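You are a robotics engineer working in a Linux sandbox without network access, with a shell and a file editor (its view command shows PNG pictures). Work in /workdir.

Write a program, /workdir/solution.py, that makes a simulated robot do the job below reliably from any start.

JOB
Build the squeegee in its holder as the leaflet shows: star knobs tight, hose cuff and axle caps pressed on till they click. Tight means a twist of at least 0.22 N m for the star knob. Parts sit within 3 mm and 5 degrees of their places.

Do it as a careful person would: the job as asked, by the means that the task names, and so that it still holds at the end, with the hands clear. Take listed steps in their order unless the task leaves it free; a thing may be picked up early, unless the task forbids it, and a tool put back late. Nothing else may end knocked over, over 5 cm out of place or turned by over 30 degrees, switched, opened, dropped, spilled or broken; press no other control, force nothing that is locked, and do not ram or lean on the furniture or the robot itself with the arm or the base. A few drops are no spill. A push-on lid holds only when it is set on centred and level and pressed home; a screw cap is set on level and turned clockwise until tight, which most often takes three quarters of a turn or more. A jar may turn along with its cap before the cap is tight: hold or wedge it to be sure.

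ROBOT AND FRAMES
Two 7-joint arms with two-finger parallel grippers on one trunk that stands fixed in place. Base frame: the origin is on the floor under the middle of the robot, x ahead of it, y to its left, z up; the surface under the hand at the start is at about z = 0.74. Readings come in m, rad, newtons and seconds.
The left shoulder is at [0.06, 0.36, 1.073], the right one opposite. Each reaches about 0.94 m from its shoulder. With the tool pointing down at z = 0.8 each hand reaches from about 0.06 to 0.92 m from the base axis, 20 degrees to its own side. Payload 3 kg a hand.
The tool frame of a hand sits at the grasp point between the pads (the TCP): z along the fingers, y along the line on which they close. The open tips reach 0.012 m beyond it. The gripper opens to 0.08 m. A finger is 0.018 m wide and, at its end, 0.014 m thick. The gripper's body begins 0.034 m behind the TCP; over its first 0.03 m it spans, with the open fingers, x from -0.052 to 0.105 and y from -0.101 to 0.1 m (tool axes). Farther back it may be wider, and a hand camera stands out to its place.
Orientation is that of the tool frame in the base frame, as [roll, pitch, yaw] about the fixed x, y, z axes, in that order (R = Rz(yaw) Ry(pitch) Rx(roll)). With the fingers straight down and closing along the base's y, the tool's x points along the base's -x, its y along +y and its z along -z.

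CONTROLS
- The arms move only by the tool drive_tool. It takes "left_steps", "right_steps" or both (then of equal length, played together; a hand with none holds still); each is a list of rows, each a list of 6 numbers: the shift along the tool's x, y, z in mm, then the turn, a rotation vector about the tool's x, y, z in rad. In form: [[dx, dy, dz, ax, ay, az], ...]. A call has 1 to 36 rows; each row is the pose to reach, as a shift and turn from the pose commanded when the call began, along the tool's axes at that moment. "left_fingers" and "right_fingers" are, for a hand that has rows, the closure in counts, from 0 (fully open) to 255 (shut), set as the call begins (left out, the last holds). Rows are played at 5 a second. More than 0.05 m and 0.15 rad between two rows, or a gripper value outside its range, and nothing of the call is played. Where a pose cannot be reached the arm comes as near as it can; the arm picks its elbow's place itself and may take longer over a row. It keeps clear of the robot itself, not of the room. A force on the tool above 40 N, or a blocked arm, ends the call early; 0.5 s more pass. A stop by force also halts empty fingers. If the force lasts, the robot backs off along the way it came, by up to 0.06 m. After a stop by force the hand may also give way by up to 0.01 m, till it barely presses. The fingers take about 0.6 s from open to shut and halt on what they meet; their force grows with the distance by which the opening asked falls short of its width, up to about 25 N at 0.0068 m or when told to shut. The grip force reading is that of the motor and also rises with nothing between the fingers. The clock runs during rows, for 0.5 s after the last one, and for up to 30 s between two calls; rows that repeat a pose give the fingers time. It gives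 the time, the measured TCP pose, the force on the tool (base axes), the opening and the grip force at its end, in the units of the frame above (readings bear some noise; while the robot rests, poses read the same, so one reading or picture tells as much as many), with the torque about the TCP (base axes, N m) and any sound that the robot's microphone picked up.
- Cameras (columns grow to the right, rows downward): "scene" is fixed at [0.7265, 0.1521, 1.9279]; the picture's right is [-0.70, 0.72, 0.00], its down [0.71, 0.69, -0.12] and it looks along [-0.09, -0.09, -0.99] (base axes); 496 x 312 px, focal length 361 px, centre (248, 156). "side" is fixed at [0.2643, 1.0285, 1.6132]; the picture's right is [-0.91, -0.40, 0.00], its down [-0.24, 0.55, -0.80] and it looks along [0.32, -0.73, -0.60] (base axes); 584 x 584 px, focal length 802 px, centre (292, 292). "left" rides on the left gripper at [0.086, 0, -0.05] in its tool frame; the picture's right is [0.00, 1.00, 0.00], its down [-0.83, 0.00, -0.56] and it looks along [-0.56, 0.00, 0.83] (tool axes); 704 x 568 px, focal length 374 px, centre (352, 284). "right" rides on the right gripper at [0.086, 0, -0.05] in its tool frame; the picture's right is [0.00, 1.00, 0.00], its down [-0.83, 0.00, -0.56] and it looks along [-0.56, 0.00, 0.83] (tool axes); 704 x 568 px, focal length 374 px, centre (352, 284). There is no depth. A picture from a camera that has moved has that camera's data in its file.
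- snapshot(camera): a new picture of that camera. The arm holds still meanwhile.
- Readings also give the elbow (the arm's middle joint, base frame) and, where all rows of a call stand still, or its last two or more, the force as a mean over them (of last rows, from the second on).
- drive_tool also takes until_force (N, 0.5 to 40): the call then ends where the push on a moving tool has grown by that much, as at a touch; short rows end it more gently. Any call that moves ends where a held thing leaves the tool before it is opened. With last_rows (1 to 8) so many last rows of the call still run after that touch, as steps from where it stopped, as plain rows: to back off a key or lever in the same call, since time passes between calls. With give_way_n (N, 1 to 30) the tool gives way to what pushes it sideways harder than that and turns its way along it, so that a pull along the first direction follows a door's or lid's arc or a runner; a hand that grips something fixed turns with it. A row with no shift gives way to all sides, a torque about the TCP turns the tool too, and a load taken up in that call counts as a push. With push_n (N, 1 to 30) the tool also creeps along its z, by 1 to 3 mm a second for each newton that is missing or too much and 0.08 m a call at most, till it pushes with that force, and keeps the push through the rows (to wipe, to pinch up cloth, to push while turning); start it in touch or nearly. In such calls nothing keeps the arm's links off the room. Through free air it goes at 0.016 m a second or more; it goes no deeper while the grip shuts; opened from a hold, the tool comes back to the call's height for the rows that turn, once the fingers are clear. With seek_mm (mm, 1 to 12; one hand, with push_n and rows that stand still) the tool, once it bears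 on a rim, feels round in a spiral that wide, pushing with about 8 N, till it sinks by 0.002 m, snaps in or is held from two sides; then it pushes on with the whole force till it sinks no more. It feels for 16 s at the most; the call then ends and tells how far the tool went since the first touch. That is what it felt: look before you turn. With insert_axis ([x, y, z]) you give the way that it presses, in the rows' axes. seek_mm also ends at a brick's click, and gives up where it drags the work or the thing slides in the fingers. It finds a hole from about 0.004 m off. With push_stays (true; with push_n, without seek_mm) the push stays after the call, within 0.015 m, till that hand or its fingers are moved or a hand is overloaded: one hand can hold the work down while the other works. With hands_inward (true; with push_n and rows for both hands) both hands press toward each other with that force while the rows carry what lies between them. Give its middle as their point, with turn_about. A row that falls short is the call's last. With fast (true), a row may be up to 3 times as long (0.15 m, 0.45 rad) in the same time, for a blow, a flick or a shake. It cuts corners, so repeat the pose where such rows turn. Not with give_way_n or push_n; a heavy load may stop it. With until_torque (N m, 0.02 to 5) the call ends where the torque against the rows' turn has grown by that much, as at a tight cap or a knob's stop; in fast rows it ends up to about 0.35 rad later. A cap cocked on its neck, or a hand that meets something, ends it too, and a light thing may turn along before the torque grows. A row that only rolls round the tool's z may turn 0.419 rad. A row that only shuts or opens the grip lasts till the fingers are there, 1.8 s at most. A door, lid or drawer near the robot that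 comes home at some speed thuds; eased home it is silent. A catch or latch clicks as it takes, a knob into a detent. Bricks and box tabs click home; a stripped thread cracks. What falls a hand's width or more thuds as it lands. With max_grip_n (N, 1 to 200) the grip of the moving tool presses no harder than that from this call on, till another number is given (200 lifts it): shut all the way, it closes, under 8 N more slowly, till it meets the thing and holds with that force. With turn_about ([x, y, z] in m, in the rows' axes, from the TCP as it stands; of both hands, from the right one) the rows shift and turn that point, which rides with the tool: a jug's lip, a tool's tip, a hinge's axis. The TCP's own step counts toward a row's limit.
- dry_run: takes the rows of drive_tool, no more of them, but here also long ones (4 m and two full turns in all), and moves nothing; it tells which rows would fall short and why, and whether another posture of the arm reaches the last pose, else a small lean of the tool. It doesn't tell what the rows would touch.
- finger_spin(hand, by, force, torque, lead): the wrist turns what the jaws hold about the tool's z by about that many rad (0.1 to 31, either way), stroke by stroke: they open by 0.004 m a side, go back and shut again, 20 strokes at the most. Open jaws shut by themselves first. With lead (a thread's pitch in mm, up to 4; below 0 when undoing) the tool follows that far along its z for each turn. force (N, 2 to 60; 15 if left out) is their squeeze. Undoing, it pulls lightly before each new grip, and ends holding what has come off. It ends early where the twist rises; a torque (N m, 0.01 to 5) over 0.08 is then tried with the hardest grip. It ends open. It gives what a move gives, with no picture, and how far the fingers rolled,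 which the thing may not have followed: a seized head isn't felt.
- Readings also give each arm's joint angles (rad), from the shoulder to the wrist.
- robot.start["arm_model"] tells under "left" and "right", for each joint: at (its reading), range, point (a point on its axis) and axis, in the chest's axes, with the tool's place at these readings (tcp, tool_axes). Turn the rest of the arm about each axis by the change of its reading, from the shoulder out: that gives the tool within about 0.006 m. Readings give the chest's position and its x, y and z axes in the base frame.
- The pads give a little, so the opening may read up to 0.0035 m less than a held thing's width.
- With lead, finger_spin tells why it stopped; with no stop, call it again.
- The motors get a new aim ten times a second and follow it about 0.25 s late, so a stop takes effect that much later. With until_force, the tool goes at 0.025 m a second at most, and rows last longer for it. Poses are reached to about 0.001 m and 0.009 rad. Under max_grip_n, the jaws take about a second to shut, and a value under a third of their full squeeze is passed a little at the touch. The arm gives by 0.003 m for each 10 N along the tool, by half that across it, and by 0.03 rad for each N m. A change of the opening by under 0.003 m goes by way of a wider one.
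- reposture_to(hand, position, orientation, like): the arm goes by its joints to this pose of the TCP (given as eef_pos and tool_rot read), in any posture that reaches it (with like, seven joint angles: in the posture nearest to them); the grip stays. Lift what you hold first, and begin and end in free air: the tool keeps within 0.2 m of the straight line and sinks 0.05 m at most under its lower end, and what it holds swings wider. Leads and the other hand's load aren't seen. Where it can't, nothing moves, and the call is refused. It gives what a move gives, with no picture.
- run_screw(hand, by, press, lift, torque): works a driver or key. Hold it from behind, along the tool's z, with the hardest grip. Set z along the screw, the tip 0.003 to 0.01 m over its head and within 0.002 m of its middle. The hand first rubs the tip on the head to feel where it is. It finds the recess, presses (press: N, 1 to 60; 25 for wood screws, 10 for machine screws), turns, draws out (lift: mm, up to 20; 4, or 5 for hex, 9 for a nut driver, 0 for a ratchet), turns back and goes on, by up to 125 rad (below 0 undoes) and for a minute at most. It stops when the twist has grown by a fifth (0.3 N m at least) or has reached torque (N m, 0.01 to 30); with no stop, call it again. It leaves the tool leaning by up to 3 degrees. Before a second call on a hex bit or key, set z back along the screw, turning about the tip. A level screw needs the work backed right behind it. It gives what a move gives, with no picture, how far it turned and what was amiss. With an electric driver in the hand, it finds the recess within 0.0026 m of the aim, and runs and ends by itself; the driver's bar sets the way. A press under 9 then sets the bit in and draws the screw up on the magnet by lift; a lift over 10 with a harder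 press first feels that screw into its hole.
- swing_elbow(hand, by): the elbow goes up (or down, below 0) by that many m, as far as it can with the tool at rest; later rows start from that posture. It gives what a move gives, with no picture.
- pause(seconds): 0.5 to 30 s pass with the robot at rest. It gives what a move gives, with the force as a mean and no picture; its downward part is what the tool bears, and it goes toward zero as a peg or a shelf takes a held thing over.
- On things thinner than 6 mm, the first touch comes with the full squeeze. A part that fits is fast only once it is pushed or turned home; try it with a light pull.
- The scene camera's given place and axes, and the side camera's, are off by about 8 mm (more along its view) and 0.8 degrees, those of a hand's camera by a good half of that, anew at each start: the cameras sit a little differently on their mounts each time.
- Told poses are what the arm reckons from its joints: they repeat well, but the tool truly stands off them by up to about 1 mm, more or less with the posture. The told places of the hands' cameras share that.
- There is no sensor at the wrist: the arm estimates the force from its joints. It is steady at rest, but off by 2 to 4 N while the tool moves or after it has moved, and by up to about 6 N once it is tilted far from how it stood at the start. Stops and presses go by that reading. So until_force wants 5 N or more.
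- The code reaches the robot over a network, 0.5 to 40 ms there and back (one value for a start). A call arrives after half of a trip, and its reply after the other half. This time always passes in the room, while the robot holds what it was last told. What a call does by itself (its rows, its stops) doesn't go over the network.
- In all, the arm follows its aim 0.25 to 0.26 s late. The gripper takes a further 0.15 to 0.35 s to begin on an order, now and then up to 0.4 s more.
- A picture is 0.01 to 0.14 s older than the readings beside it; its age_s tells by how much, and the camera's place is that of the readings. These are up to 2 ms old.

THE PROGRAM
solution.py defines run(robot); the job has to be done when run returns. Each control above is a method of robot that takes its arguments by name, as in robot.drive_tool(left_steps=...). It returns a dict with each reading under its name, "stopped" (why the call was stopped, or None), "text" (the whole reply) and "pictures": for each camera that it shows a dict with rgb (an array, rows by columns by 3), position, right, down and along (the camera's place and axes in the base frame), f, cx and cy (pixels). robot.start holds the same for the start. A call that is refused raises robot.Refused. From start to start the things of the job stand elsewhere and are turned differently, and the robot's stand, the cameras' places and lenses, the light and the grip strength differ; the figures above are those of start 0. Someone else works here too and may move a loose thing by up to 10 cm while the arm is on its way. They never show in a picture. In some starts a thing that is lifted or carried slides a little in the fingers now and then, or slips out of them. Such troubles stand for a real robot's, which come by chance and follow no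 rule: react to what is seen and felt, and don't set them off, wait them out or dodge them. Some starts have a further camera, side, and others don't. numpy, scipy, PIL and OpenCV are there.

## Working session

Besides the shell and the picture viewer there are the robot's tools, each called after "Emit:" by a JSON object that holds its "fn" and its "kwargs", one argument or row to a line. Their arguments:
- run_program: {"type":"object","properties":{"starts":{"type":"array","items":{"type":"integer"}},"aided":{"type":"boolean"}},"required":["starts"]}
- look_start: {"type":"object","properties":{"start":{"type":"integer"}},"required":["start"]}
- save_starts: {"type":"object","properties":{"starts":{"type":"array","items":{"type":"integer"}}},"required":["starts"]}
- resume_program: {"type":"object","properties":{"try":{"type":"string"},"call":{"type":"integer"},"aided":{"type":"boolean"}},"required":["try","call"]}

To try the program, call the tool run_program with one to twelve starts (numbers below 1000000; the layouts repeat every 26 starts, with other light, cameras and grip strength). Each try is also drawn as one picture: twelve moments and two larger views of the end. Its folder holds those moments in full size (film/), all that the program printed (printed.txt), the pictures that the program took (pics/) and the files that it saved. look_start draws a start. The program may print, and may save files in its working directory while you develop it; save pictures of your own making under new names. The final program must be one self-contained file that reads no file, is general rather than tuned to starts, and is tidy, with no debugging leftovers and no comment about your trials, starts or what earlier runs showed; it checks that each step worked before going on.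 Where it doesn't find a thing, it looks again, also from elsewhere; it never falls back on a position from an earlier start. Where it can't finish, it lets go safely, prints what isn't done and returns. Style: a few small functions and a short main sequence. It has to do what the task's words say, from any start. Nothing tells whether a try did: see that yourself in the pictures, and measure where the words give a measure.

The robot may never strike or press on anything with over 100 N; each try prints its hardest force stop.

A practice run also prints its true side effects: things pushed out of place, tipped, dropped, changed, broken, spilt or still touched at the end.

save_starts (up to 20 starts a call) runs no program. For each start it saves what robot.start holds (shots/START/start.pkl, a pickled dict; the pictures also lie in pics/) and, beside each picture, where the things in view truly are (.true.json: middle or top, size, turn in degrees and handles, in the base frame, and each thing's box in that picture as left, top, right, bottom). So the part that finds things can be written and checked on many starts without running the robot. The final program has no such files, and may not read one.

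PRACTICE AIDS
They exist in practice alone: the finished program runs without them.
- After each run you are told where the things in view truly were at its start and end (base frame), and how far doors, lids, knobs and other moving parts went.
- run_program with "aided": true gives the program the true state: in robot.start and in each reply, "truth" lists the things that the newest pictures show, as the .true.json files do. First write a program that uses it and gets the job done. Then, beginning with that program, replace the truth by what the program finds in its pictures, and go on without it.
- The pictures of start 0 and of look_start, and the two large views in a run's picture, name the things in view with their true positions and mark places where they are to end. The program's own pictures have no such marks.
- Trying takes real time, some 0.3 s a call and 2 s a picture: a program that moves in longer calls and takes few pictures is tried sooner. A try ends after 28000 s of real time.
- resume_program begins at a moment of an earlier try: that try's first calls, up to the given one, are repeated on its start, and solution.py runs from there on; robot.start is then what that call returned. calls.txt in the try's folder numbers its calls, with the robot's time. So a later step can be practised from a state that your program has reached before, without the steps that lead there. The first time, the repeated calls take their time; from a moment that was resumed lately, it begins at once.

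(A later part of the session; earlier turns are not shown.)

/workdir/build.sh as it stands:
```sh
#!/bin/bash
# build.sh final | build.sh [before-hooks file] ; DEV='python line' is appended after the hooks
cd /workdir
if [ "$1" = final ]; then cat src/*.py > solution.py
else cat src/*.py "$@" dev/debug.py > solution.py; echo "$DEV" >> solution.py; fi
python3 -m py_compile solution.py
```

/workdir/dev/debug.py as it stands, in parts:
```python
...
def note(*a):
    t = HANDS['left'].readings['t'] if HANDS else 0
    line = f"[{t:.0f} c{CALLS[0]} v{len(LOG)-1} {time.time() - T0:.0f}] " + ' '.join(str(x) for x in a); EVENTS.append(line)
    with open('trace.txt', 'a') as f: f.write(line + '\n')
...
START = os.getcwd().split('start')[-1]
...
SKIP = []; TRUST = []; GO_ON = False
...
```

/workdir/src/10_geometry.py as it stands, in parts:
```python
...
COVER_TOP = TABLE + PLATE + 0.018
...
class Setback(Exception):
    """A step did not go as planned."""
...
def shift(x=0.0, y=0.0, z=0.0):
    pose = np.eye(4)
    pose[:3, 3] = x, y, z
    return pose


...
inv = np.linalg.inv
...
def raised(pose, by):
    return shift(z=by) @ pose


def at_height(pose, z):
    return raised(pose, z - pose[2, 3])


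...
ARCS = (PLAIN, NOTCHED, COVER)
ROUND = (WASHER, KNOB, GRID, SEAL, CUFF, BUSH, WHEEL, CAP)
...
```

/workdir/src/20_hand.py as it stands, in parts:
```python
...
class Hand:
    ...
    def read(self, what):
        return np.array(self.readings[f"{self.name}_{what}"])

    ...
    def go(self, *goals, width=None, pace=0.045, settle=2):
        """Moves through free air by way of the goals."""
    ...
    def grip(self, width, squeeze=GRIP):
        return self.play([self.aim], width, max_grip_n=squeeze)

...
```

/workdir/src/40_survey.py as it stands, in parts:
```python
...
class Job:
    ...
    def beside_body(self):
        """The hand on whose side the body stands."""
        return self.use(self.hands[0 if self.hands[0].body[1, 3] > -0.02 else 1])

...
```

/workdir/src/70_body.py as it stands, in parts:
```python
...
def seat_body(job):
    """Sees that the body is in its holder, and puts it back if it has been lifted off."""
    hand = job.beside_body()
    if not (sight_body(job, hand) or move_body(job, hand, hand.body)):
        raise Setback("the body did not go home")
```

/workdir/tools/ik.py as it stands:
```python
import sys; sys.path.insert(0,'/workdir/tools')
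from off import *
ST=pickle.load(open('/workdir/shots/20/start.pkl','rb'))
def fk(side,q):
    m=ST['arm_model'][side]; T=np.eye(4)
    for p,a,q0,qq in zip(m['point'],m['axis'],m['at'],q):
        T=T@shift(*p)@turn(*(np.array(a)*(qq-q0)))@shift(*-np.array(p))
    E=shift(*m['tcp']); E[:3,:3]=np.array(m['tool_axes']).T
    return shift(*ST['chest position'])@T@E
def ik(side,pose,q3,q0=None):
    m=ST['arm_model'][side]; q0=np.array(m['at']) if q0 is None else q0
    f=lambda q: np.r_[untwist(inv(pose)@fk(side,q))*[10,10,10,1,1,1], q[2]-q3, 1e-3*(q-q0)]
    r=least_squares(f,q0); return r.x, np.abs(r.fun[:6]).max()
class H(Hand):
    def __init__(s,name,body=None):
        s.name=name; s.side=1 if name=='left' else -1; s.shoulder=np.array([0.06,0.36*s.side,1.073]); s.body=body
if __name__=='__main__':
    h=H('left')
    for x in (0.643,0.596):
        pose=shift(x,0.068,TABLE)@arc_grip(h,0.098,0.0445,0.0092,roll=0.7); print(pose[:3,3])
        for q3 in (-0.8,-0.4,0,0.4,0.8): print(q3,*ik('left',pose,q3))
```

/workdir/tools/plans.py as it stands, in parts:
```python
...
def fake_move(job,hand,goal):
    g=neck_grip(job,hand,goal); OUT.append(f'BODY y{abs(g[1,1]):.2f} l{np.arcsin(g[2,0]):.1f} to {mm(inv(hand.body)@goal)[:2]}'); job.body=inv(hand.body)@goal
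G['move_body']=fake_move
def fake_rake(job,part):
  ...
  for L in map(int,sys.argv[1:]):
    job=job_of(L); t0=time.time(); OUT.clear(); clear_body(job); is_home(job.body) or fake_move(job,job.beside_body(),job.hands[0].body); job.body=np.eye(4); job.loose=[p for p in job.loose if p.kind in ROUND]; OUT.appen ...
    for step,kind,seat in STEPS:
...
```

```bash
cd /workdir && cat src/60_round.py src/70_body.py src/80_run.py; cat dev/debug.py
```

```text
# ---------------------------------------------------------------- the round parts

def approach(job, plan, part, back, height):
    """Brings the hand at least this high over its stance at a part, and clear of all that is near."""
    hand, stance = plan.hand, plan.pick
    pose = backed(stance.pose, stance.slide + back)
    rise = obstacles(job, hand, part).rise(apply(pose, hand_points(stance.opening)), 6)
    pose = raised(pose, max(rise + 0.006, height))
    if abs(at_height(hand.aim, pose[2, 3]) - pose).max() > 0.012:
        hand.travel(pose, width=stance.opening)
    hand.trim(pose, width=stance.opening)


def find_again(job, part, looks):
    """Measures a loose part and its neighbours afresh, with one look after another till it shows."""
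    part.score = 0
    for look in looks:
        look()
        for other in job.loose:
            if other is not part and other.kind is part.kind and distance(other.middle, part.middle) < part.kind.radius:
                return other
    job.loose = [other for other in job.loose if other is not part]
    raise Setback(f"a {part.kind.name} is not where it was")


def look_closely(job, plan, part, back):
    approach(job, plan, part, back, 0.045)
    job.notice(job.look_at_bench(plan.hand, part.floor), ROUND)


def grasp(hand, kind, stance):
    """Brings the fingers round a part, grips it and takes it out from under the body's edge."""
    entry = backed(stance.pose, stance.slide)
    try:
        for goal in (entry, stance.pose) if stance.slide else (entry,):
            if hand.feel(goal) and distance(hand.pose, goal) > 0.003:
                raise Setback(f"the fingers struck something by the {kind.name}")
        hand.take(kind)
        hand.source = entry
        return hand.pose
    except Setback:
        hand.grip(stance.opening)
        raise
    finally:
        if stance.slide:
            hand.feel(raised(hand.aim, 0.001), raised(at_height(entry, hand.aim[2, 3]), 0.001), force=15)


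def pick_round(job, part, plan, seat=None):
    """Picks a round part up. Returns the hand, how it holds the part, and its stance at the part's place."""
    kind, job.missed = part.kind, part.middle[:2, 3]
    if plan.cost == np.inf:
        raise Setback(f"the hands can't get at a {kind.name}")
    hand = job.use(plan.hand)
    part = find_again(job, part, [partial(look_closely, job, plan, part, back) for back in (0, 0.04, 0.08)])
    plan = plan_carry(job, [hand], part, seat)
    if plan.cost == np.inf:
        raise Setback(f"the fingers don't fit round a {kind.name}")
    tips = apply(plan.pick.pose, hand_points(plan.pick.opening))[:, 2].min()
    approach(job, plan, part, 0, part.corners[:, 2].max() + 0.004 - tips)
    job.tried.append(plan.pick.pose)
    held = inv(grasp(hand, kind, plan.pick)) @ part.pose
    held[1, 3] = inv(plan.hold)[1, 3]
    job.loose.remove(part)
    return hand, held, plan.put


def set_out(job, part, plan):
    """Moves a part to a free place on the bench; one that has fallen over is stood up on the way."""
    hand, held, stance = pick_round(job, part, plan)
    carry(job, hand, part.kind, held, raised(stance.pose, 0.008))
    hand.feel(raised(stance.pose, 0.0005), pace=0.002)
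    part = Part(part.kind, hand.pose @ held)
    hand.let_go()
    if part.tilt > 0.05:
        scan(job, hand, *part.middle[:2, 3], 0.22)
    else:
        job.loose.append(replace(part, pose=at_height(part.pose, TABLE)))


def rake(job, part):
    """Draws a part out of a place where the fingers don't fit round it."""
    hand, job.missed = job.hands[int(part.pose[1, 3] < 0)], part.middle[:2, 3]
    part = find_again(job, part, [partial(scan, job, hand, *job.missed, 0.22, part.floor)])
    start, end = plan_rake(job, hand, part)
    hand.travel(raised(start, part.kind.height + 0.02), width=0)
    hand.trim(raised(start, part.kind.height + 0.004))
    if hand.feel(start):
        raise Setback(f"the fingers struck something by the {part.kind.name}")
    hand.feel(end, force=10, pace=0.005)
    job.loose.remove(part)
    scan(job, hand, *hand.pose[:2, 3], 0.22)


def make_room(job, part):
    """Sets a part out or, where the hands can't get at it, its nearest neighbour."""
    for other in sorted(job.loose, key=lambda other: distance(other.middle, part.middle)):
        if other.kind in ROUND and distance(other.middle, part.middle) < 0.09:
            plan = plan_carry(job, job.hands, other)
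            if plan.cost < np.inf:
                return set_out(job, other, plan)
    rake(job, part)


def choose(job, kind, seat):
    """The leftmost part of a kind, with a plan to bring it. One that is awkward to bring is first set out."""
    for _ in range(6):
        part = max(find_round(job, [kind]), key=lambda part: (part.floor, part.pose[1, 3]))
        plan = plan_carry(job, job.hands, part, seat)
        if plan.cost < AWKWARD or plan.cost < plan_carry(job, job.hands, part).cost + 0.5:
            break
        make_room(job, part)
    return part, plan


def post_place(job, hand, view, kind, seat):
    """Where a seat is, corrected by the neck or by the part that is already on its post."""
    for part in (Part(NECK, np.eye(4)), *job.built):
        if part.kind is GUIDES.get(kind) and abs(part.pose[1, 3] - seat[1, 3]) < 0.01:
            seen = on_body(view, hand, part.kind, part.pose, (0.002, 0.002, 0.0005, 0, 0, 0))
            if seen.score > 0.4:
                return at_height(seen.pose, (hand.body @ seat)[2, 3])
    return hand.body @ seat


def bring(job, kind, seat):
    """Fetches a part and holds it just over its post. Returns the hand, the grip and the stance."""
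    hand, held, stance = pick_round(job, *choose(job, kind, seat), seat)
    rise = obstacles(job, hand).rise((hand.body @ seat)[None, :3, 3], 2)
    over = raised(stance.pose, max(rise + 0.012, OVER_NECK - seat[2, 3]) - stance.drop)
    fronts = [shift(-by) @ over for by in (0.09, 0.07)]
    fronts = [pose for pose in fronts if hand.reaches(pose, at_height(pose, hand.aim[2, 3] + 0.03))]
    carry(job, hand, kind, held, *fronts[:1], backed(over, kind.radius * (kind in GUIDES)))
    view = hand.look()
    held = in_fingers(hand, view, kind, held, (0.002, 0.0006, 0.002, 0.005, 0.02, 0.02))
    place = raised(post_place(job, hand, view, kind, seat), stance.drop)
    stance.pose = shift(*(place[:3, 3] - (stance.pose @ held)[:3, 3])) @ stance.pose
    hand.trim(raised(stance.pose, rise + 0.003 - stance.drop))
    return hand, held, stance


def fit_loose(job, kind, seat):
    """Sets on a part that only has to rest on its seat."""
    hand, _, stance = bring(job, kind, seat)
    lower(hand, kind, stance.pose, 0.0025)
    leave_seated(hand, kind, seat, 0.006)


def fit_seal(job, kind, seat):
    """The seal is held by its wall, so it is let go over the neck, and pressed home if it hangs."""
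    hand, held, stance = bring(job, kind, seat)
    hand.feel(stance.pose, pace=0.002)
    hand.let_go()
    astride = raised(stance.pose @ shift(y=held[1, 3]), 0.005 - stance.drop)
    for _ in range(2):
        if is_seated(hand, kind, seat):
            return
        hand.go(raised(astride, 0.045), width=0.035)
        with suppress(Setback):
            lower(hand, kind, astride, 0.004)
        hand.go(at_height(hand.aim, astride[2, 3] + 0.06), width=0.05)
    if not is_seated(hand, kind, seat):
        raise Setback("the seal did not go home")


def fit_snap(job, kind, seat):
    """Sets a part on and presses, harder each time, till it clicks."""
    hand, _, stance = bring(job, kind, seat)
    lower(hand, kind, stance.pose, 0.007)
    for force in (12, 20, 28):
        hand.feel(raised(hand.aim, -0.03), force=force, pace=0.0015)
        if hand.clicked:
            return hand.let_go()
    raise Setback(f"the {kind.name} did not click")


def lobes_seen(hand, place):
    """The turn of the knob between the open fingers, times five; nan if it doesn't show."""
    knob = measure(hand.look(), KNOB, place, (0.001, 0.001, 0.003, 0, 0, 0.3), alone=False)
    return 5 * heading(knob.pose) if knob.score > 0.2 else np.nan


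def screw_down(hand, place, stroke):
    """Turns the held knob stroke by stroke till it is seen to stand while the pads slip.

    A slipping stroke still takes the knob a little further, so a weak grip makes more of them.
    """
    start, done, stalls, grip, lobes = raised(hand.aim, -0.001), 0, 0, GRIP, np.nan

    def swung(angles):
        return [place @ turn(z=-angle) @ inv(place) @ raised(start, -LEAD * min(done + angle, THREAD))
                for angle in angles]

    while stalls < max(5, 34 - grip) and done < 2 * THREAD:
        angle = stroke if done < THREAD else min(stroke, 0.75 * LOBE)
        hand.play(swung([0, 0, *np.linspace(0, angle, round(8 * angle) + 1)]), 0)
        if not hand.holds(KNOB):
            raise Setback("a star knob came off its stud")
        angle, grip = heading(start @ inv(hand.aim)), hand.read("grip_force")
        done += max(angle, 0.1)
        hand.play([hand.aim] * 2 + swung(np.linspace(angle, 0, 4)[1:]), 0.045, fast=True)
        if done >= THREAD:
            before, lobes = lobes, lobes_seen(hand, place)
            stalls += abs(wrapped(lobes - before)) < 0.7


def fit_knob(job, kind, seat):
    """Sets a knob on its stud, feels for the thread if it sits high, and screws it tight."""
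    hand, held, stance = bring(job, kind, seat)
    hand.feel(raised(stance.pose, 0.003), pace=0.002)
    if hand.pose[2, 3] > stance.pose[2, 3] + 0.0083:
        hand.seek()
        lower(hand, kind, stance.pose, 0.0093)
    screw_down(hand, shift(*(hand.pose @ held)[:2, 3], (hand.body @ seat)[2, 3]), stance.stroke)
    leave_seated(hand, kind, seat, 0.01)


# ---------------------------------------------------------------- parts that the body hems in

def alone(job, body, steps=()):
    """The job as it would be with the body in this pose, these steps done and nothing else on the bench."""
    then = copy(job)
    then.body, then.loose, then.built = body, [], [Part(kind, seat) for _, kind, seat in steps]
    return then


def is_hemmed_in(job, part):
    """Whether there will be no firm hold on a part once the steps before its own are done."""
    last = max(index for index, (_, kind, _) in enumerate(STEPS) if kind is part.kind)
    planners = [Planner(alone(job, np.eye(4), STEPS[:last]), hand, part, STEPS[last][2]) for hand in job.hands]
    return all(planner.pick(hold, AWKWARD - cost).pose is None
               for planner in planners for hold, cost in firm_holds(part.kind))


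def hemmed_in(job, side):
    """The parts that the body hems in on its left or its right half."""
    return [part for part in job.loose if part.kind in ROUND and not part.fallen
            and side * (part.pose - job.hands[0].body)[1, 3] > 0 and is_hemmed_in(job, part)]


def sight_body(job, hand):
    """Looks where the body now is. Returns whether it is in its holder."""
    hand.travel(overlook(hand, (hand.body @ job.body)[:3, 3], 0.26), width=0.08)
    view = hand.look()
    pose, support = fit(view, BODY, hand.body, (0.002, 0.002, 0.002, 0.005, 0.005, 0.01), reaches=(4, 3, 2))
    if support < 0.45:
        pose, support = max((find_body(view, TABLE + z, 0.03) for z in (PLATE, PLATE_THICKNESS + COVER.height, 0.038)),
                            key=lambda result: result[1])
    if support < 0.4:
        raise Setback("the body was not seen clearly")
    off = untwist(inv(hand.body) @ pose)
    at_home = np.linalg.norm(off[:3]) < 0.004 and np.linalg.norm(off[3:]) < 0.03
    job.body = np.eye(4) if at_home else twist(off)
    return at_home


def neck_grip(job, hand, goal):
    """A grip on the neck that closes across the body as far as reach allows, so that the body can't nod."""
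    start, relief = hand.body @ job.body, obstacles(job, hand)
    ways = product(np.arange(0, 2 * np.pi, np.pi / 18), np.arange(-0.4, 0.61, 0.1))
    for yaw, lean in sorted(ways, key=lambda way: abs(np.cos(way[0])) + 0.5 * abs(way[1])):
        grip = turn(z=yaw) @ hold_at(lean, (0, 0, 0.003), 0.02)
        poses = [raised(place @ grip, by) for place in (start, goal) for by in (0, 0.06)]
        if hand.reaches(*poses) and relief.crowding(apply(start @ grip, hand_points(0.044))) < 1:
            return grip
    raise Setback("the hands can't get at the body")


def body_in_fingers(hand, held):
    """Measures how the body sits in the fingers. It may have turned about its neck."""
    view, pose = hand.look(), hand.pose @ held
    fits = [fit(view, BODY, pose @ turn(z=yaw), (0.001, 0.001, 0.002, 0.05, 0.02, 0.02)) for yaw in np.arange(-0.3, 0.31, 0.03)]
    pose, support = max(fits, key=lambda result: result[1])
    if support < 0.35:
        raise Setback("the body has slid in the fingers")
    return inv(hand.pose) @ pose


def move_body(job, hand, goal):
    """Carries the bare body off its pins or onto them. Returns whether it is then in its holder."""
    start, grip = hand.body @ job.body, neck_grip(job, hand, goal)
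    hand.travel(raised(start @ grip, 0.04), width=0.044)
    start, _ = fit(hand.look(), BODY, start, (0.002, 0.002, 0.002, 0.005, 0.005, 0.01))
    hand.trim(raised(start @ grip, 0.03))
    if hand.feel(start @ grip):
        raise Setback("the fingers struck the body")
    hand.take(BODY)
    held = inv(hand.pose) @ start
    for place in (start, goal):
        hand.go(at_height(place, OVER_PINS) @ inv(held), pace=0.008)
        hand.source = place @ inv(held)
        held = body_in_fingers(hand, held)
    hand.trim(at_height(goal, OVER_PINS - 0.008) @ inv(held))
    lower(hand, BODY, goal @ inv(held), 0.005)
    hand.let_go()
    job.body = inv(hand.body) @ goal
    return sight_body(job, hand)


def clear_away(job, find, *details):
    """Sets parts out till no more are found."""
    for _ in range(8):
        parts = find(job, *details)
        if not parts:
            return
        make_room(job, parts[0])
    raise Setback("a part could not be cleared away")


def underneath(job, footprint):
    return [part for part in job.loose if part.kind in ROUND and footprint.rise(part.corners, 6) > 0.01]


def lay_body_aside(job, side):
    """Lays the body on the cover, a little to one side, once the small parts there are out of its way."""
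    cover = next((part for part in job.loose if part.kind is COVER), None) or find_arc(job, job.beside_body(), COVER)
    goal = raised(slid(cover.pose, cover.pose[1, 3] - job.hands[0].body[1, 3] - side * 0.04), COVER.height + PLATE_THICKNESS)
    clear_away(job, underneath, Relief([apply(goal, piece) for piece in BODY.pieces]))
    move_body(job, job.beside_body(), goal)


def clear_body(job):
    """Sets out the parts that lie under or behind the body, while it is bare and can be lifted off."""
    sight_body(job, job.beside_body())
    for side in (1, -1):
        if any(plan_carry(alone(job, job.body), job.hands, part).cost > AWKWARD for part in hemmed_in(job, side)):
            lay_body_aside(job, -side)
        clear_away(job, hemmed_in, side)


def seat_body(job):
    """Sees that the body is in its holder, and puts it back if it has been lifted off."""
    hand = job.beside_body()
    if not (sight_body(job, hand) or move_body(job, hand, hand.body)):
        raise Setback("the body did not go home")


# ---------------------------------------------------------------- the job

STEPS = [(fit_strip, PLAIN, shift(SLOTS[0], 0, -0.04)),
         (fit_strip, NOTCHED, shift(SLOTS[1], 0, -0.04)),
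         (fit_cover, COVER, shift(z=0.009)),
         *((fit_loose, WASHER, on_arc(y, 0.018)) for y in STUDS),
         *((fit_knob, KNOB, on_arc(y, 0.026)) for y in STUDS),
         (fit_loose, GRID, shift(z=0.038)),
         (fit_seal, SEAL, shift(z=0.018)),
         (fit_snap, CUFF, shift(z=0.0267)),
         *((fit_loose, BUSH, on_arc(y, 0.0)) for y in AXLES),
         *((fit_loose, WHEEL, on_arc(y, 0.0025)) for y in AXLES),
         *((fit_snap, CAP, on_arc(y, 0.021)) for y in AXLES)]


def put_back(hand):
    """Sets what the hand still holds down where it came from, and lifts the hand clear."""
    if hand.source is not None and hand.width > 0.003:
        hand.feel(raised(hand.aim, 0.01), force=30)
        if not hand.feel(at_height(hand.aim, max(hand.aim[2, 3], TRAVEL - 0.03)), force=15):
            with suppress(Setback):
                hand.travel(raised(hand.source, 0.02), height=TRAVEL - 0.03, pace=0.03)
            hand.feel(at_height(hand.aim, hand.source[2, 3] + 0.0005), pace=0.003)
    hand.let_go()


def recover(job):
    """Frees the hands and looks again where the part in work was last seen."""
    for hand in job.hands:
        if hand.source is not None and hand.width < 0.003:
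            job.missed = hand.pose[:2, 3]
        if hand.source is not None or hand.aim[2, 3] < TRAVEL:
            with suppress(Setback):
                put_back(hand)
    if job.missed is not None:
        scan(job, job.hands[int(job.missed[1] < 0)], *job.missed, 0.28)


def attempt(job, step, *details, tries=8):
    """Does one step, beginning it afresh after a setback. Returns whether it worked."""
    job.tried = []
    for _ in range(tries):
        job.missed = None
        try:
            step(job, *details)
            return True
        except Setback as setback:
            print(f"Setback: {setback}.")
        with suppress(Setback):
            recover(job)
    return False


def build(job):
    for step, kind, seat in STEPS[len(job.built):]:
        if not attempt(job, step, kind, seat):
            return
        job.built.append(Part(kind, seat))


def run(robot):
    job = Job(robot)
    if attempt(job, survey):
        attempt(job, clear_body)
        if attempt(job, seat_body):
            build(job)
    for hand in job.hands:
        with suppress(Setback):
            hand.park()
    left = [kind.name for _, kind, _ in STEPS[len(job.built):]]
    print("Not done: " + ", ".join(left) if left else "The squeegee is built.")


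# ======== dev hooks
import pickle, time, traceback, os, builtins
np.set_printoptions(precision=4, suppress=True, linewidth=200)
Kind.__repr__ = lambda s: s.name
LOG = []; EVENTS = []; VERBOSE = [False]; HANDS = {}
def note(*a):
    t = HANDS['left'].readings['t'] if HANDS else 0
    line = f"[{t:.0f} c{CALLS[0]} v{len(LOG)-1} {time.time() - T0:.0f}] " + ' '.join(str(x) for x in a); EVENTS.append(line)
    with open('trace.txt', 'a') as f: f.write(line + '\n')
CALLS = [0]; T0 = time.time()
def mm(p): return np.round(untwist(p) * 1000, 1).tolist()
_init = Hand.__init__
def _i(self, robot, name, readings):
    _init(self, robot, name, readings); HANDS[name] = self
Hand.__init__ = _i
def _look(self):
    CALLS[0] += 1
    reply = self.robot.snapshot(camera=self.name); pic = reply["pictures"][self.name]; TRUTH[0] = reply.get('truth') or []
    v = View(pic, self); v.index = len(LOG)
    import inspect
    LOG.append(dict({k: x for k, x in pic.items() if k != 'rgb'}, jpg=cv2.imencode('.png', pic['rgb'])[1] if SAVE_PICS else None, cam=self.name, tcp=self.pose, width=self.width, gain=self.gain, mount=self.mount, body=self.body, fits=[], tag=inspect.stack()[1].function, t=self.readings['t']))
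    return v
SAVE_PICS = False; TRUTH = [[]]
Hand.look = _look
_fit = fit
def fit(view, kind, pose, *a, **k):
    r = _fit(view, kind, pose, *a, **k)
    if hasattr(view, 'index'):
        LOG[view.index]['fits'].append(('body' if kind is BODY else kind.name, pose, r[0], r[1]))
        if kind is BODY and k.get('reaches') != (6, 4, 3, 2) and a[0][3] != 0.05: note('  fit body', 'sup %.2f' % r[1], 'at', np.round(r[0][:3, 3], 4).tolist(), 'moved', mm(inv(pose) @ r[0]))
    return r
_play = Hand.play
def _p(self, poses, width=None, **o):
    CALLS[0] += 1
    import inspect
    try: e = _play(self, poses, width, **dict(o))
    except Setback as x: note('REFUSED', x); raise
    r = self.readings
    extra = ' | '.join(l for l in r['text'].split('\n') if not l.startswith(('t:', 'left_', 'right_', 'chest', 'left j', 'right j')))
    who = '>'.join(f.function for f in inspect.stack()[1:3][::-1])
    o = {k: v for k, v in o.items() if k != 'insert_axis'}
    note(self.name[0], who, len(poses), 'w>%.4f' % width if width is not None else '', o or '', 'p', self.read('eef_pos').tolist(), 'miss', np.round(np.r_[self.pose[:3, 3] - poses[-1][:3, 3], untwist(self.pose @ inv(poses[-1]))[3:]] * 1000, 1).tolist(), 'F', self.read('ft_force').tolist(), 'T', self.read('ft_torque').tolist(), 'w', self.width, float(self.read('grip_force')), extra)
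    return e
Hand.play = _p
_park = Hand.park
def _pk(self):
    orig = self.robot.reposture_to
    class R:
        def __getattr__(s, n): return getattr(robot, n)
        def reposture_to(s, **k): CALLS[0] += 1; note('REPOSTURE', self.name, self.read('joint angles')); return orig(**k)
    robot = self.robot; self.robot = R()
    try: _park(self)
    finally: self.robot = robot
Hand.park = _pk
_measure = measure
def measure(view, kind, *a, **k):
    n = len(LOG[view.index]['fits']) if hasattr(view, 'index') else 0
    p = _measure(view, kind, *a, **k)
    if hasattr(view, 'index'):
        LOG[view.index]['fits'][n:] = [(kind.name, a[0], p.pose, p.score)]
    return p
def dump():
    pickle.dump(LOG, open('log.pkl', 'wb'))
_run = run
def print(*a, **k):
    note('PRINT', *a)
    if not str(a[0]).startswith('Setback'): builtins.print(str(a[0])[:60], *a[1:], **k)
def run(robot):
    t0 = time.time()
    try: _run(robot)
    except Exception: 
        note(traceback.format_exc()); builtins.print(traceback.format_exc()[-400:])
    dump(); print('real s', round(time.time() - t0), 'cpu', round(time.process_time()))
ALL_KINDS = {k.name: k for k in (PLAIN, NOTCHED, COVER) + ROUND}
def mark(job, name):
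    """saves the state so that a resumed try can go on from here"""
    st = dict(hands=[{k: v for k, v in h.__dict__.items() if k not in ('robot', 'readings')} for h in job.hands],
              loose=[(p.kind.name, p.pose, p.score) for p in job.loose], built=[(p.kind.name, p.pose, p.score) for p in job.built],
              leaflet=job.leaflet, body=job.body, readings={k: v for k, v in job.hands[0].readings.items() if k not in ('pictures', 'truth')}, calls=CALLS[0])
    pickle.dump(st, open(f'state_{CALLS[0]}.pkl', 'wb')); note('MARK', name, CALLS[0]); dump()
def restore(robot, path):
    import base64; st = pickle.loads(base64.b64decode(path)); job = Job.__new__(Job); job.hands = []
    for d in st['hands']:
        h = Hand.__new__(Hand); h.__dict__.update(d); h.robot = robot; h.readings = st['readings']; h.readings.update({k: v for k, v in robot.start.items() if k in h.readings}); h.aim = h.pose if distance(h.aim, h.pose) > 0.0015 else h.aim; job.hands.append(h); HANDS[h.name] = h
    job.missed = None; job.tried = []; job.body = st.get('body', np.eye(4)); job.leaflet = st.get('leaflet', [])
    for h in job.hands: h.__dict__.setdefault('source', None); h.__dict__.setdefault('clicked', False)
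    job.loose, job.built = ([Part(ALL_KINDS[n], p, s) for n, p, s in st[k]] for k in ('loose', 'built')); CALLS[0] = st['calls']
    return job
def truth_near(hand, place, r=0.03):
    CALLS[0] += 1
    t = hand.robot.snapshot(camera=hand.name).get('truth') or []
    if isinstance(t, dict): t = t.get('things', t)
    try: return [(x['name'], x['centre'], x.get('yaw'), x.get('tilt'), x.get('foot_top_z')) for x in t if 'centre' in x and np.hypot(x['centre'][0] - place[0, 3], x['centre'][1] - place[1, 3]) < r]
    except Exception: return str(t)[:400]
START = os.getcwd().split('start')[-1]
_attempt = attempt
SKIP = []; TRUST = []; GO_ON = False
def attempt(job, step, *a, **k):
    name = a[0].name if a else step.__name__
    if a and a[0] in SKIP: return True
    note('STEP', len(job.built), name)
    if step is not survey: mark(job, f'before {len(job.built)} {name}')
    r = _attempt(job, step, *a, **(dict(tries=4) if GO_ON else k))
    if a and not r and GO_ON: note('GAVE UP', name); r = True
    if step is survey: pickle.dump(([h.body for h in job.hands], [(p.kind.name, p.pose, p.score) for p in job.loose], job.leaflet), open('layout.pkl', 'wb'))
    if step is survey: note('LOOSE', len(job.loose), [(p.kind.name.split()[-1], *np.round(p.pose[:2, 3] * 1000).astype(int).tolist(), round(float(p.score), 2)) for p in job.loose])
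    return r
_in_fingers = in_fingers
def in_fingers(hand, view, kind, held, *a, **k):
    try: return _in_fingers(hand, view, kind, held, *a, **k)
    finally:
        for _, _, p, sc in [f for f in LOG[view.index]['fits'] if f[0] in (kind.name, 'body')][-1:]: note('HELD', kind.name, round(float(sc), 2), mm(inv(hand.pose) @ p @ inv(held)))
_on_body = on_body
def on_body(view, hand, kind, seat, spread):
    p = _on_body(view, hand, kind, seat, spread); note('ONBODY', LOG[view.index]['tag'], kind.name, round(float(p.score), 2), mm(inv(hand.body @ seat) @ p.pose)); return p
_is_seated = is_seated
def is_seated(hand, kind, seat):
    r = _is_seated(hand, kind, seat)
    if not r: note('NOT SEATED', kind.name)
    return r or kind in TRUST
_plan_carry = plan_carry
def plan_carry(job, hands, part, seat=None):
    r = _plan_carry(job, hands, part, seat)
    note('PLAN', part.kind.name, 'out' if seat is None else '', np.round(part.pose[:2, 3], 4), round(r.cost, 2), *([r.hand.name, 'lean %.2f' % np.arccos(-r.hold[2, 2]), 'put %.1f' % r.put.cost, r.put.drop, round(r.put.stroke, 2)] if r.hand else [])); return r
_sight = sight_body
def sight_body(job, hand):
    r = _sight(job, hand); note('SIGHT', mm(job.body)); return r
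_lobes_seen = lobes_seen
def lobes_seen(hand, place):
    r = _lobes_seen(hand, place); t = TRUTH[0]
    if isinstance(t, dict): t = t.get('things', t)
    try: t = [(x['centre'][2], x.get('yaw'), x.get('tilt')) for x in t if 'knob' in x['name'] and np.hypot(x['centre'][0] - place[0, 3], x['centre'][1] - place[1, 3]) < 0.02]
    except Exception: t = str(t)[:200]
    note('LOBES %.1f' % (np.degrees(r / 5) % 72), 'score %.2f' % LOG[-1]['fits'][-1][3], t); return r
_grasp = grasp
def grasp(hand, kind, stance):
    note('GRASP', kind.name, 'cost %.2f' % stance.cost, 'play %.0f' % ((stance.opening - kind.grip_width) * 1000), 'slide', stance.slide); return _grasp(hand, kind, stance)
```

```bash
cd /workdir && cat tools/surv.py | head -40; python3 - <<'E'
import re
s=open('tools/plans.py').read()
s=s.replace("job.body=inv(hand.body)@goal\nG['move_body']=fake_move","job.body=inv(hand.body)@goal; return True\nG['move_body']=fake_move\nG['sight_body']=lambda job,hand: abs(job.body-np.eye(4)).max()<1e-3")
s=s.replace("is_home(job.body) or fake_move(job,job.beside_body(),job.hands[0].body);","seat_body(job);")
open('tools/plans.py','w').write(s)
E
./build.sh final; (timeout 550 python3 tools/plans.py 3 8 11 25 > /tmp/p1.txt 2>&1 &) ; timeout 550 python3 tools/plans.py 14 7 16 > /tmp/p2.txt 2>&1; sleep 5; cat /tmp/p1.txt /tmp/p2.txt | cut -c1-900
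```

```text
"""replays the survey's scans of runs offline and compares with the truth"""
import sys; sys.path.insert(0,'/workdir/tools')
from ik import *
def truth(layout):
    things={}
    for f in glob.glob(f'/workdir/shots/{layout}/pics/*.true.json'):
        for x in json.load(open(f))['things']: things[(x['name'],*np.round(x['centre'][:2],3))]=x
    return list(things.values())
def replay(d):
    log=load(d); job=Job.__new__(Job); job.loose=[]; job.built=[]; job.leaflet=[]; job.tried=[]; job.hands=[H('left'),H('right')]; views=[]
    for e in log:
        if e['tag']!='look_at_bench': continue
        h=job.hands[e['cam']=='right']; h.body=e['body']; v=view_of(e); v.hide(BODY.pieces+HOLDER,h.body); job.notice(v,ROUND); views.append(v)
        job.leaflet+=leaflet_pieces(v,h.body)
        if len(views)==(4 if int(os.path.basename(d)[:3])<=20 else 6): break
    return job,views
COUNT={WASHER:4,KNOB:4,GRID:1,SEAL:1,CUFF:1,BUSH:2,WHEEL:2,CAP:2}
if __name__=='__main__':
    for d in sys.argv[1:]:
        layout=int(d.split('start')[1])%26; job,views=replay(os.path.abspath(d)); out=[]; errs=[]
        for t in truth(layout):
            k=KINDS[t['name']]
            if k in ARCS: continue
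            e=min([np.hypot(*(p.pose[:2,3]-t['centre'][:2])) for p in job.loose if p.kind is k],default=1)
            if e>0.006:
                sc=[round(float(measure(v,k,shift(*t['centre'][:2],TABLE)).score),2) for v in views]
                out.append((k.name.split()[-1],t['centre'][:2],sc))
            else: errs.append(e)
        cnt={k.name.split()[-1]:sum(p.kind is k for p in job.loose)-n for k,n in COUNT.items()}
        print(layout,len(job.loose),{k:v for k,v in cnt.items() if v},out,'err %.1f'%(max(errs)*1000),'min',sorted((round(float(p.score),2),p.kind.name.split()[-1]) for p in job.loose)[:2])
        pickle.dump(([h.body for h in job.hands],[(p.kind.name,p.pose,p.score) for p in job.loose],job.leaflet),open(f'/workdir/dev/layout_{layout}.pkl','wb'))
3 16s so | BODY y0.00 l-0.0 to [-79.2, -39.9] | SO cap[25, 209] 3.2 l0.36 o16 s0 a0 pk0.5 put0.0 | so | BODY y0.00 l-0.0 to [0.0, 0.0] | [15s]
8 11s so | BODY y0.00 l-0.2 to [-96.2, -39.0] | so | SO washer[-11, 212] 1.4 l0.40 o16 s0 a0 pk1.0 put0.0 | so | BODY y0.00 l-0.2 to [0.0, 0.0] | [10s]
14 16s so | so | BODY y0.00 l0.2 to [-83.6, 40.2] | SO cap[-2, -210] 1.1 l0.60 o16 s0 a-0 pk0.5 put0.0 | BODY y0.00 l0.2 to [0.0, 0.0] | [15s]
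7 16s so | so | BODY y0.00 l0.4 to [-95.2, 39.7] | so | so | BODY y0.00 l0.4 to [0.0, 0.0] | [15s]
16 6s so | so | BODY y0.00 l-0.1 to [-95.7, -39.9] | so | BODY y0.00 l-0.1 to [0.0, 0.0] | [6s]
```

```bash
cd /workdir && sleep 20; cat /tmp/p1.txt | cut -c1-900; ls dev; cat dev/x3.py | head -60
```

```text
3 16s so | BODY y0.00 l-0.0 to [-79.2, -39.9] | SO cap[25, 209] 3.2 l0.36 o16 s0 a0 pk0.5 put0.0 | so | BODY y0.00 l-0.0 to [0.0, 0.0] | [15s]
8 11s so | BODY y0.00 l-0.2 to [-96.2, -39.0] | so | SO washer[-11, 212] 1.4 l0.40 o16 s0 a0 pk1.0 put0.0 | so | BODY y0.00 l-0.2 to [0.0, 0.0] | [10s]
11 24s BODY y0.00 l-0.1 to [-95.9, -40.2] | so | RAKE [27.  7.] l-0.2 0.06 | BODY y0.00 l-0.1 to [-0.0, 0.0] | [21s] | washer[-35, -232] 1.6 l0.40 o14 s0.04 a-0 pk1.2 put0.0
25 14s so | so | BODY y0.00 l0.4 to [-95.4, 39.7] | so | BODY y0.00 l0.4 to [0.0, 0.0] | [11s] | washer[-36, -221] 2.0 l0.50 o14 s0.04 a0 pk1.5 put0.0
debug.py
e1.py
e2.py
e3.py
e4.py
e5.py
layout_0.pkl
layout_1.pkl
layout_10.pkl
layout_11.pkl
layout_12.pkl
layout_13.pkl
layout_14.pkl
layout_15.pkl
layout_16.pkl
layout_17.pkl
layout_18.pkl
layout_19.pkl
layout_2.pkl
layout_20.pkl
layout_21.pkl
layout_22.pkl
layout_24.pkl
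layout_25.pkl
layout_3.pkl
layout_4.pkl
layout_6.pkl
layout_7.pkl
layout_8.pkl
layout_9.pkl
lib0.py
t1.py
t2.py
t3.py
x1.py
x2.py
x3.py
_screw_down = screw_down
STAIRS = [0]
def stage(hand, place, stroke, g, n):
    start = hand.aim; note('STAIR', g)
    def swung(angles): return [place @ turn(z=-a) @ inv(place) @ start for a in angles]
    for i in range(n):
        angle = min(stroke, .75 * LOBE)
        hand.play(swung([0, 0, *np.linspace(0, angle, round(8 * angle) + 1)]), 0, max_grip_n=g)
        if i >= n - 2:
            hand.play([hand.aim] * 5); t1 = hand.read('ft_torque'); f1 = hand.read('ft_force'); gf = float(hand.read('grip_force'))
            hand.play([hand.aim] * 6, 0.045); note('STATIC', g, gf, t1 - hand.read('ft_torque'), f1 - hand.read('ft_force'))
        hand.play([hand.aim] * 2 + swung(np.linspace(angle, 0, 4)[1:]), 0.045, fast=True)
        lobes_seen(hand, place)
def screw_down(hand, place, stroke):
    global KNOB_GRIP
    if int(START) not in (81, 51) or STAIRS[0] >= 3: KNOB_GRIP = 33; return _screw_down(hand, place, stroke)
    STAIRS[0] += 1; KNOB_GRIP = 20.5; note('STAIR start')
    r = _screw_down(hand, place, stroke)
    for g, n in ((20.5, 2), (26, 4), (33, 4), (40, 4), (200, 4)): stage(hand, place, stroke, g, n)
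    return r
if int(START) in (81, 51): SKIP.extend([GRID, SEAL, CUFF, BUSH, WHEEL, CAP])
```

```bash
cd /workdir && cat > dev/x4.py <<'E'
_bring = bring
TROUBLE = {106: {3: ('drop', 0, -.038), 7: ('off', .002, 0), 8: ('off', 0, .0025), 9: ('drop', 0, -.038), 10: ('off', -.0018, -.0018), 11: ('drop', 0, .098), 14: ('drop', -.02, -.108), 18: ('drop', -.02, -.108)},
           108: {5: ('drop', .005, .03), 7: ('drop', -.003, -.038), 8: ('off', -.0022, 0), 9: ('off', 0, -.002), 10: ('off', .0015, .0015), 12: ('drop', 0, -.1), 13: ('drop', 0, .1), 16: ('drop', -.02, -.108)}}.get(int(START), {})
def bring(job, kind, seat):
    hand, held, stance = _bring(job, kind, seat)
    t = TROUBLE.pop(len(job.built), None)
    if t:
        note('TROUBLE', kind.name, t)
        if t[0] == 'off':
            stance.pose = shift(*t[1:]) @ stance.pose; hand.go(shift(*t[1:]) @ hand.aim)
        else:
            up = at_height(hand.aim, hand.aim[2, 3] - (hand.aim @ held)[2, 3] + COVER_TOP + (0.04 if len(job.built) > 7 else 0.03))
            hand.go(raised(hand.aim, .02), raised(shift(*t[1:]) @ hand.aim, .02), shift(*t[1:]) @ up)
            hand.grip(min(hand.width + .012, .08)); hand.go(raised(hand.aim, .04)); hand.grip(0)
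            raise Setback('dropped on purpose')
    return hand, held, stance
GO_ON = True
if int(START) % 26 == 3: SKIP.extend(ARCS + ROUND)
E
DEV="$(cat dev/x4.py)" ./build.sh
```

```text
(no output)
```

Emit:
{"fn": "run_program", "kwargs": {
  "starts": [106,108,81,107],
  "aided": true
}}

```text
start 106: the program ran to its end; ended at 3144 s after 1373 calls; force stops 4, the hardest at 52 N; side effects: none; picture: runs/029_start106/film.png
truly, at the start (base frame, m): notched rubber strip middle [0.657, 0.05, 0.764], turned -90.0 degrees; plain rubber strip middle [0.602, 0.009, 0.764], turned -89.0 degrees; clamp cover middle [0.732, 0.05, 0.744], turned -89.0 degrees; thick washer middle [0.701, 0.452, 0.744], turned 97.0 degrees; thick washer middle [0.699, 0.299, 0.744], turned -159.0 degrees; thick washer middle [0.753, -0.154, 0.744], turned -166.0 degrees; thick washer middle [0.808, -0.173, 0.744], turned 161.0 degrees; flanged bush middle [0.68, 0.369, 0.75], turned -52.0 degrees; bumper wheel middle [0.863, 0.296, 0.748], turned 87.0 degrees; flanged bush middle [0.812, -0.469, 0.75], turned -88.0 degrees; bumper wheel middle [0.638, -0.324, 0.748], turned 83.0 degrees; neck seal middle [0.671, 0.517, 0.744], turned 124.0 degrees; debris grid middle [0.856, -0.302, 0.749], turned 169.0 degrees; star knob middle [0.783, 0.385, 0.753], turned -180.0 degrees; star knob middle [0.614, 0.29, 0.753], turned 18.0 degrees; star knob middle [0.766, -0.23, 0.753], turned -34.0 degrees
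truly, at the end (base frame, m): notched rubber strip middle [0.839, 0.05, 0.776], turned -90.0 degrees; plain rubber strip middle [0.796, 0.051, 0.776], turned -90.0 degrees; clamp cover middle [0.817, 0.05, 0.805], turned -90.0 degrees; thick washer middle [0.807, 0.109, 0.814], turned 42.0 degrees; thick washer middle [0.82, 0.185, 0.814], turned -174.0 degrees; thick washer middle [0.807, -0.01, 0.814], turned -170.0 degrees; thick washer middle [0.82, -0.086, 0.814], turned 94.0 degrees; flanged bush middle [0.841, 0.255, 0.802], turned 88.0 degrees; bumper wheel middle [0.841, 0.255, 0.803], turned 104.0 degrees; flanged bush middle [0.84, -0.155, 0.802], turned -106.0 degrees; bumper wheel middle [0.84, -0.155, 0.803], turned 18.0 degrees; neck seal middle [0.805, 0.049, 0.814], turned 82.0 degrees; debris grid middle [0.805, 0.049, 0.839], turned -175.0 degrees; star knob middle [0.821, 0.185, 0.831], turned 87.0 degrees; star knob middle [0.808, 0.11, 0.831], turned -75.0 degrees; star knob middle [0.808, -0.01, 0.831], turned -77.0 degrees
The squeegee is built.
real s 6336 cpu 241

start 108: the program ran to its end; ended at 2739 s after 1249 calls; force stops 0; side effects: none; picture: runs/029_start108/film.png
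truly, at the start (base frame, m): notched rubber strip middle [0.7, 0.014, 0.764], turned -90.0 degrees; plain rubber strip middle [0.641, 0.001, 0.764], turned -87.0 degrees; clamp cover middle [0.783, -0.016, 0.744], turned -91.0 degrees; thick washer middle [0.659, 0.331, 0.744], turned 154.0 degrees; thick washer middle [0.692, 0.42, 0.744], turned -151.0 degrees; thick washer middle [0.7, -0.19, 0.744], turned -86.0 degrees; thick washer middle [0.643, -0.333, 0.744], turned 77.0 degrees; flanged bush middle [0.734, 0.277, 0.75], turned -100.0 degrees; bumper wheel middle [0.817, 0.239, 0.748], turned -30.0 degrees; flanged bush middle [0.724, -0.395, 0.75], turned 42.0 degrees; bumper wheel middle [0.723, -0.3, 0.748], turned -126.0 degrees; neck seal middle [0.838, 0.426, 0.744], turned 76.0 degrees; debris grid middle [0.675, -0.408, 0.749], turned 165.0 degrees; star knob middle [0.678, 0.258, 0.753], turned 13.0 degrees; star knob middle [0.842, 0.324, 0.753], turned 118.0 degrees; star knob middle [0.811, -0.385, 0.753], turned -4.0 degrees
truly, at the end (base frame, m): notched rubber strip middle [0.889, 0.0, 0.776], turned -90.0 degrees; plain rubber strip middle [0.845, 0.0, 0.776], turned -90.0 degrees; clamp cover middle [0.867, -0.001, 0.805], turned -90.0 degrees; thick washer middle [0.858, 0.059, 0.814], turned 134.0 degrees; thick washer middle [0.87, 0.134, 0.814], turned -178.0 degrees; thick washer middle [0.857, -0.06, 0.814], turned -91.0 degrees; thick washer middle [0.871, -0.135, 0.814], turned 113.0 degrees; flanged bush middle [0.89, 0.205, 0.802], turned -124.0 degrees; bumper wheel middle [0.876, 0.103, 0.835], turned -89.0 degrees; flanged bush middle [0.891, -0.206, 0.802], turned 78.0 degrees; bumper wheel middle [0.89, 0.205,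 0.803], turned -127.0 degrees; neck seal middle [0.855, 0.0, 0.814], turned 45.0 degrees; debris grid middle [0.855, 0.0, 0.839], turned -158.0 degrees; star knob middle [0.858, 0.06, 0.831], turned -81.0 degrees; star knob middle [0.87, 0.135, 0.831], turned 52.0 degrees; star knob middle [0.871, -0.135, 0.831], turned -105.0 degrees
The squeegee is built.
real s 5515 cpu 186

start 81: the program ran to its end; ended at 282 s after 122 calls; force stops 0; side effects: none; picture: runs/029_start81/film.png
truly, at the start (base frame, m): notched rubber strip middle [0.657, 0.1, 0.764], turned -90.0 degrees; plain rubber strip middle [0.612, 0.1, 0.764], turned -90.0 degrees; clamp cover middle [0.736, 0.115, 0.744], turned -90.0 degrees; thick washer middle [0.565, 0.209, 0.744], turned 2.0 degrees; thick washer middle [0.728, 0.344, 0.744], turned 105.0 degrees; thick washer middle [0.616, -0.223, 0.744], turned -87.0 degrees; thick washer middle [0.565, 0.023, 0.744], turned 123.0 degrees; flanged bush middle [0.639, 0.404, 0.75], turned -17.0 degrees; bumper wheel middle [0.636, 0.475, 0.748], turned 63.0 degrees; flanged bush middle [0.917, -0.152, 0.75], turned -53.0 degrees; bumper wheel middle [0.738, -0.157, 0.748], turned 79.0 degrees; neck seal middle [0.755, 0.494, 0.744], turned 173.0 degrees; debris grid middle [0.675, -0.272, 0.749], turned 45.0 degrees; star knob middle [0.834, 0.427, 0.753], turned 42.0 degrees; star knob middle [0.618, 0.342, 0.753], turned 58.0 degrees; star knob middle [0.658, -0.141, 0.753], turned 110.0 degrees
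truly, at the end (base frame, m): notched rubber strip middle [0.657, 0.1, 0.764], turned -90.0 degrees; plain rubber strip middle [0.612, 0.1, 0.764], turned -90.0 degrees; clamp cover middle [0.736, 0.115, 0.744], turned -90.0 degrees; thick washer middle [0.565, 0.209, 0.744], turned 2.0 degrees; thick washer middle [0.728, 0.344, 0.744], turned 105.0 degrees; thick washer middle [0.616, -0.223, 0.744], turned -87.0 degrees; thick washer middle [0.565, 0.023, 0.744], turned 123.0 degrees; flanged bush middle [0.639, 0.404, 0.75], turned -17.0 degrees; bumper wheel middle [0.636, 0.475, 0.748], turned 63.0 degrees; flanged bush middle [0.746, -0.35, 0.75], turned -65.0 degrees; bumper wheel middle [0.745, -0.23, 0.748], turned 76.0 degrees; neck seal middle [0.755, 0.494, 0.744], turned 173.0 degrees; debris grid middle [0.675, -0.272, 0.749], turned 45.0 degrees; star knob middle [0.834, 0.427, 0.753], turned 42.0 degrees; star knob middle [0.618, 0.342, 0.753], turned 58.0 degrees; star knob middle [0.658, -0.141, 0.753], turned 110.0 degrees
The squeegee is built.
real s 365 cpu 59

start 107: the program ran to its end; ended at 326 s after 142 calls; force stops 0; side effects: none; picture: runs/029_start107/film.png
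truly, at the start (base frame, m): notched rubber strip middle [0.657, 0.1, 0.764], turned -90.0 degrees; plain rubber strip middle [0.612, 0.1, 0.764], turned -90.0 degrees; clamp cover middle [0.736, 0.115, 0.744], turned -90.0 degrees; thick washer middle [0.565, 0.209, 0.744], turned 2.0 degrees; thick washer middle [0.728, 0.344, 0.744], turned 105.0 degrees; thick washer middle [0.616, -0.223, 0.744], turned -87.0 degrees; thick washer middle [0.565, 0.023, 0.744], turned 123.0 degrees; flanged bush middle [0.639, 0.404, 0.75], turned -17.0 degrees; bumper wheel middle [0.636, 0.475, 0.748], turned 63.0 degrees; flanged bush middle [0.917, -0.152, 0.75], turned -53.0 degrees; bumper wheel middle [0.738, -0.157, 0.748], turned 79.0 degrees; neck seal middle [0.755, 0.494, 0.744], turned 173.0 degrees; debris grid middle [0.675, -0.272, 0.749], turned 45.0 degrees; star knob middle [0.834, 0.427, 0.753], turned 42.0 degrees; star knob middle [0.618, 0.342, 0.753], turned 58.0 degrees; star knob middle [0.658, -0.141, 0.753], turned 110.0 degrees
truly, at the end (base frame, m): notched rubber strip middle [0.657, 0.1, 0.764], turned -90.0 degrees; plain rubber strip middle [0.612, 0.1, 0.764], turned -90.0 degrees; clamp cover middle [0.736, 0.115, 0.744], turned -90.0 degrees; thick washer middle [0.565, 0.209, 0.744], turned 2.0 degrees; thick washer middle [0.685, 0.55, 0.744], turned 120.0 degrees; thick washer middle [0.616, -0.223, 0.744], turned -87.0 degrees; thick washer middle [0.565, 0.023, 0.744], turned 123.0 degrees; flanged bush middle [0.639, 0.404, 0.75], turned -17.0 degrees; bumper wheel middle [0.636, 0.475, 0.748], turned 63.0 degrees; flanged bush middle [0.747, -0.26, 0.75], turned -53.0 degrees; bumper wheel middle [0.738, -0.157, 0.748],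 turned 79.0 degrees; neck seal middle [0.755, 0.494, 0.744], turned 173.0 degrees; debris grid middle [0.675, -0.272, 0.749], turned 45.0 degrees; star knob middle [0.834, 0.427, 0.753], turned 42.0 degrees; star knob middle [0.618, 0.342, 0.753], turned 58.0 degrees; star knob middle [0.658, -0.141, 0.753], turned 110.0 degrees
The squeegee is built.
real s 416 cpu 63
```

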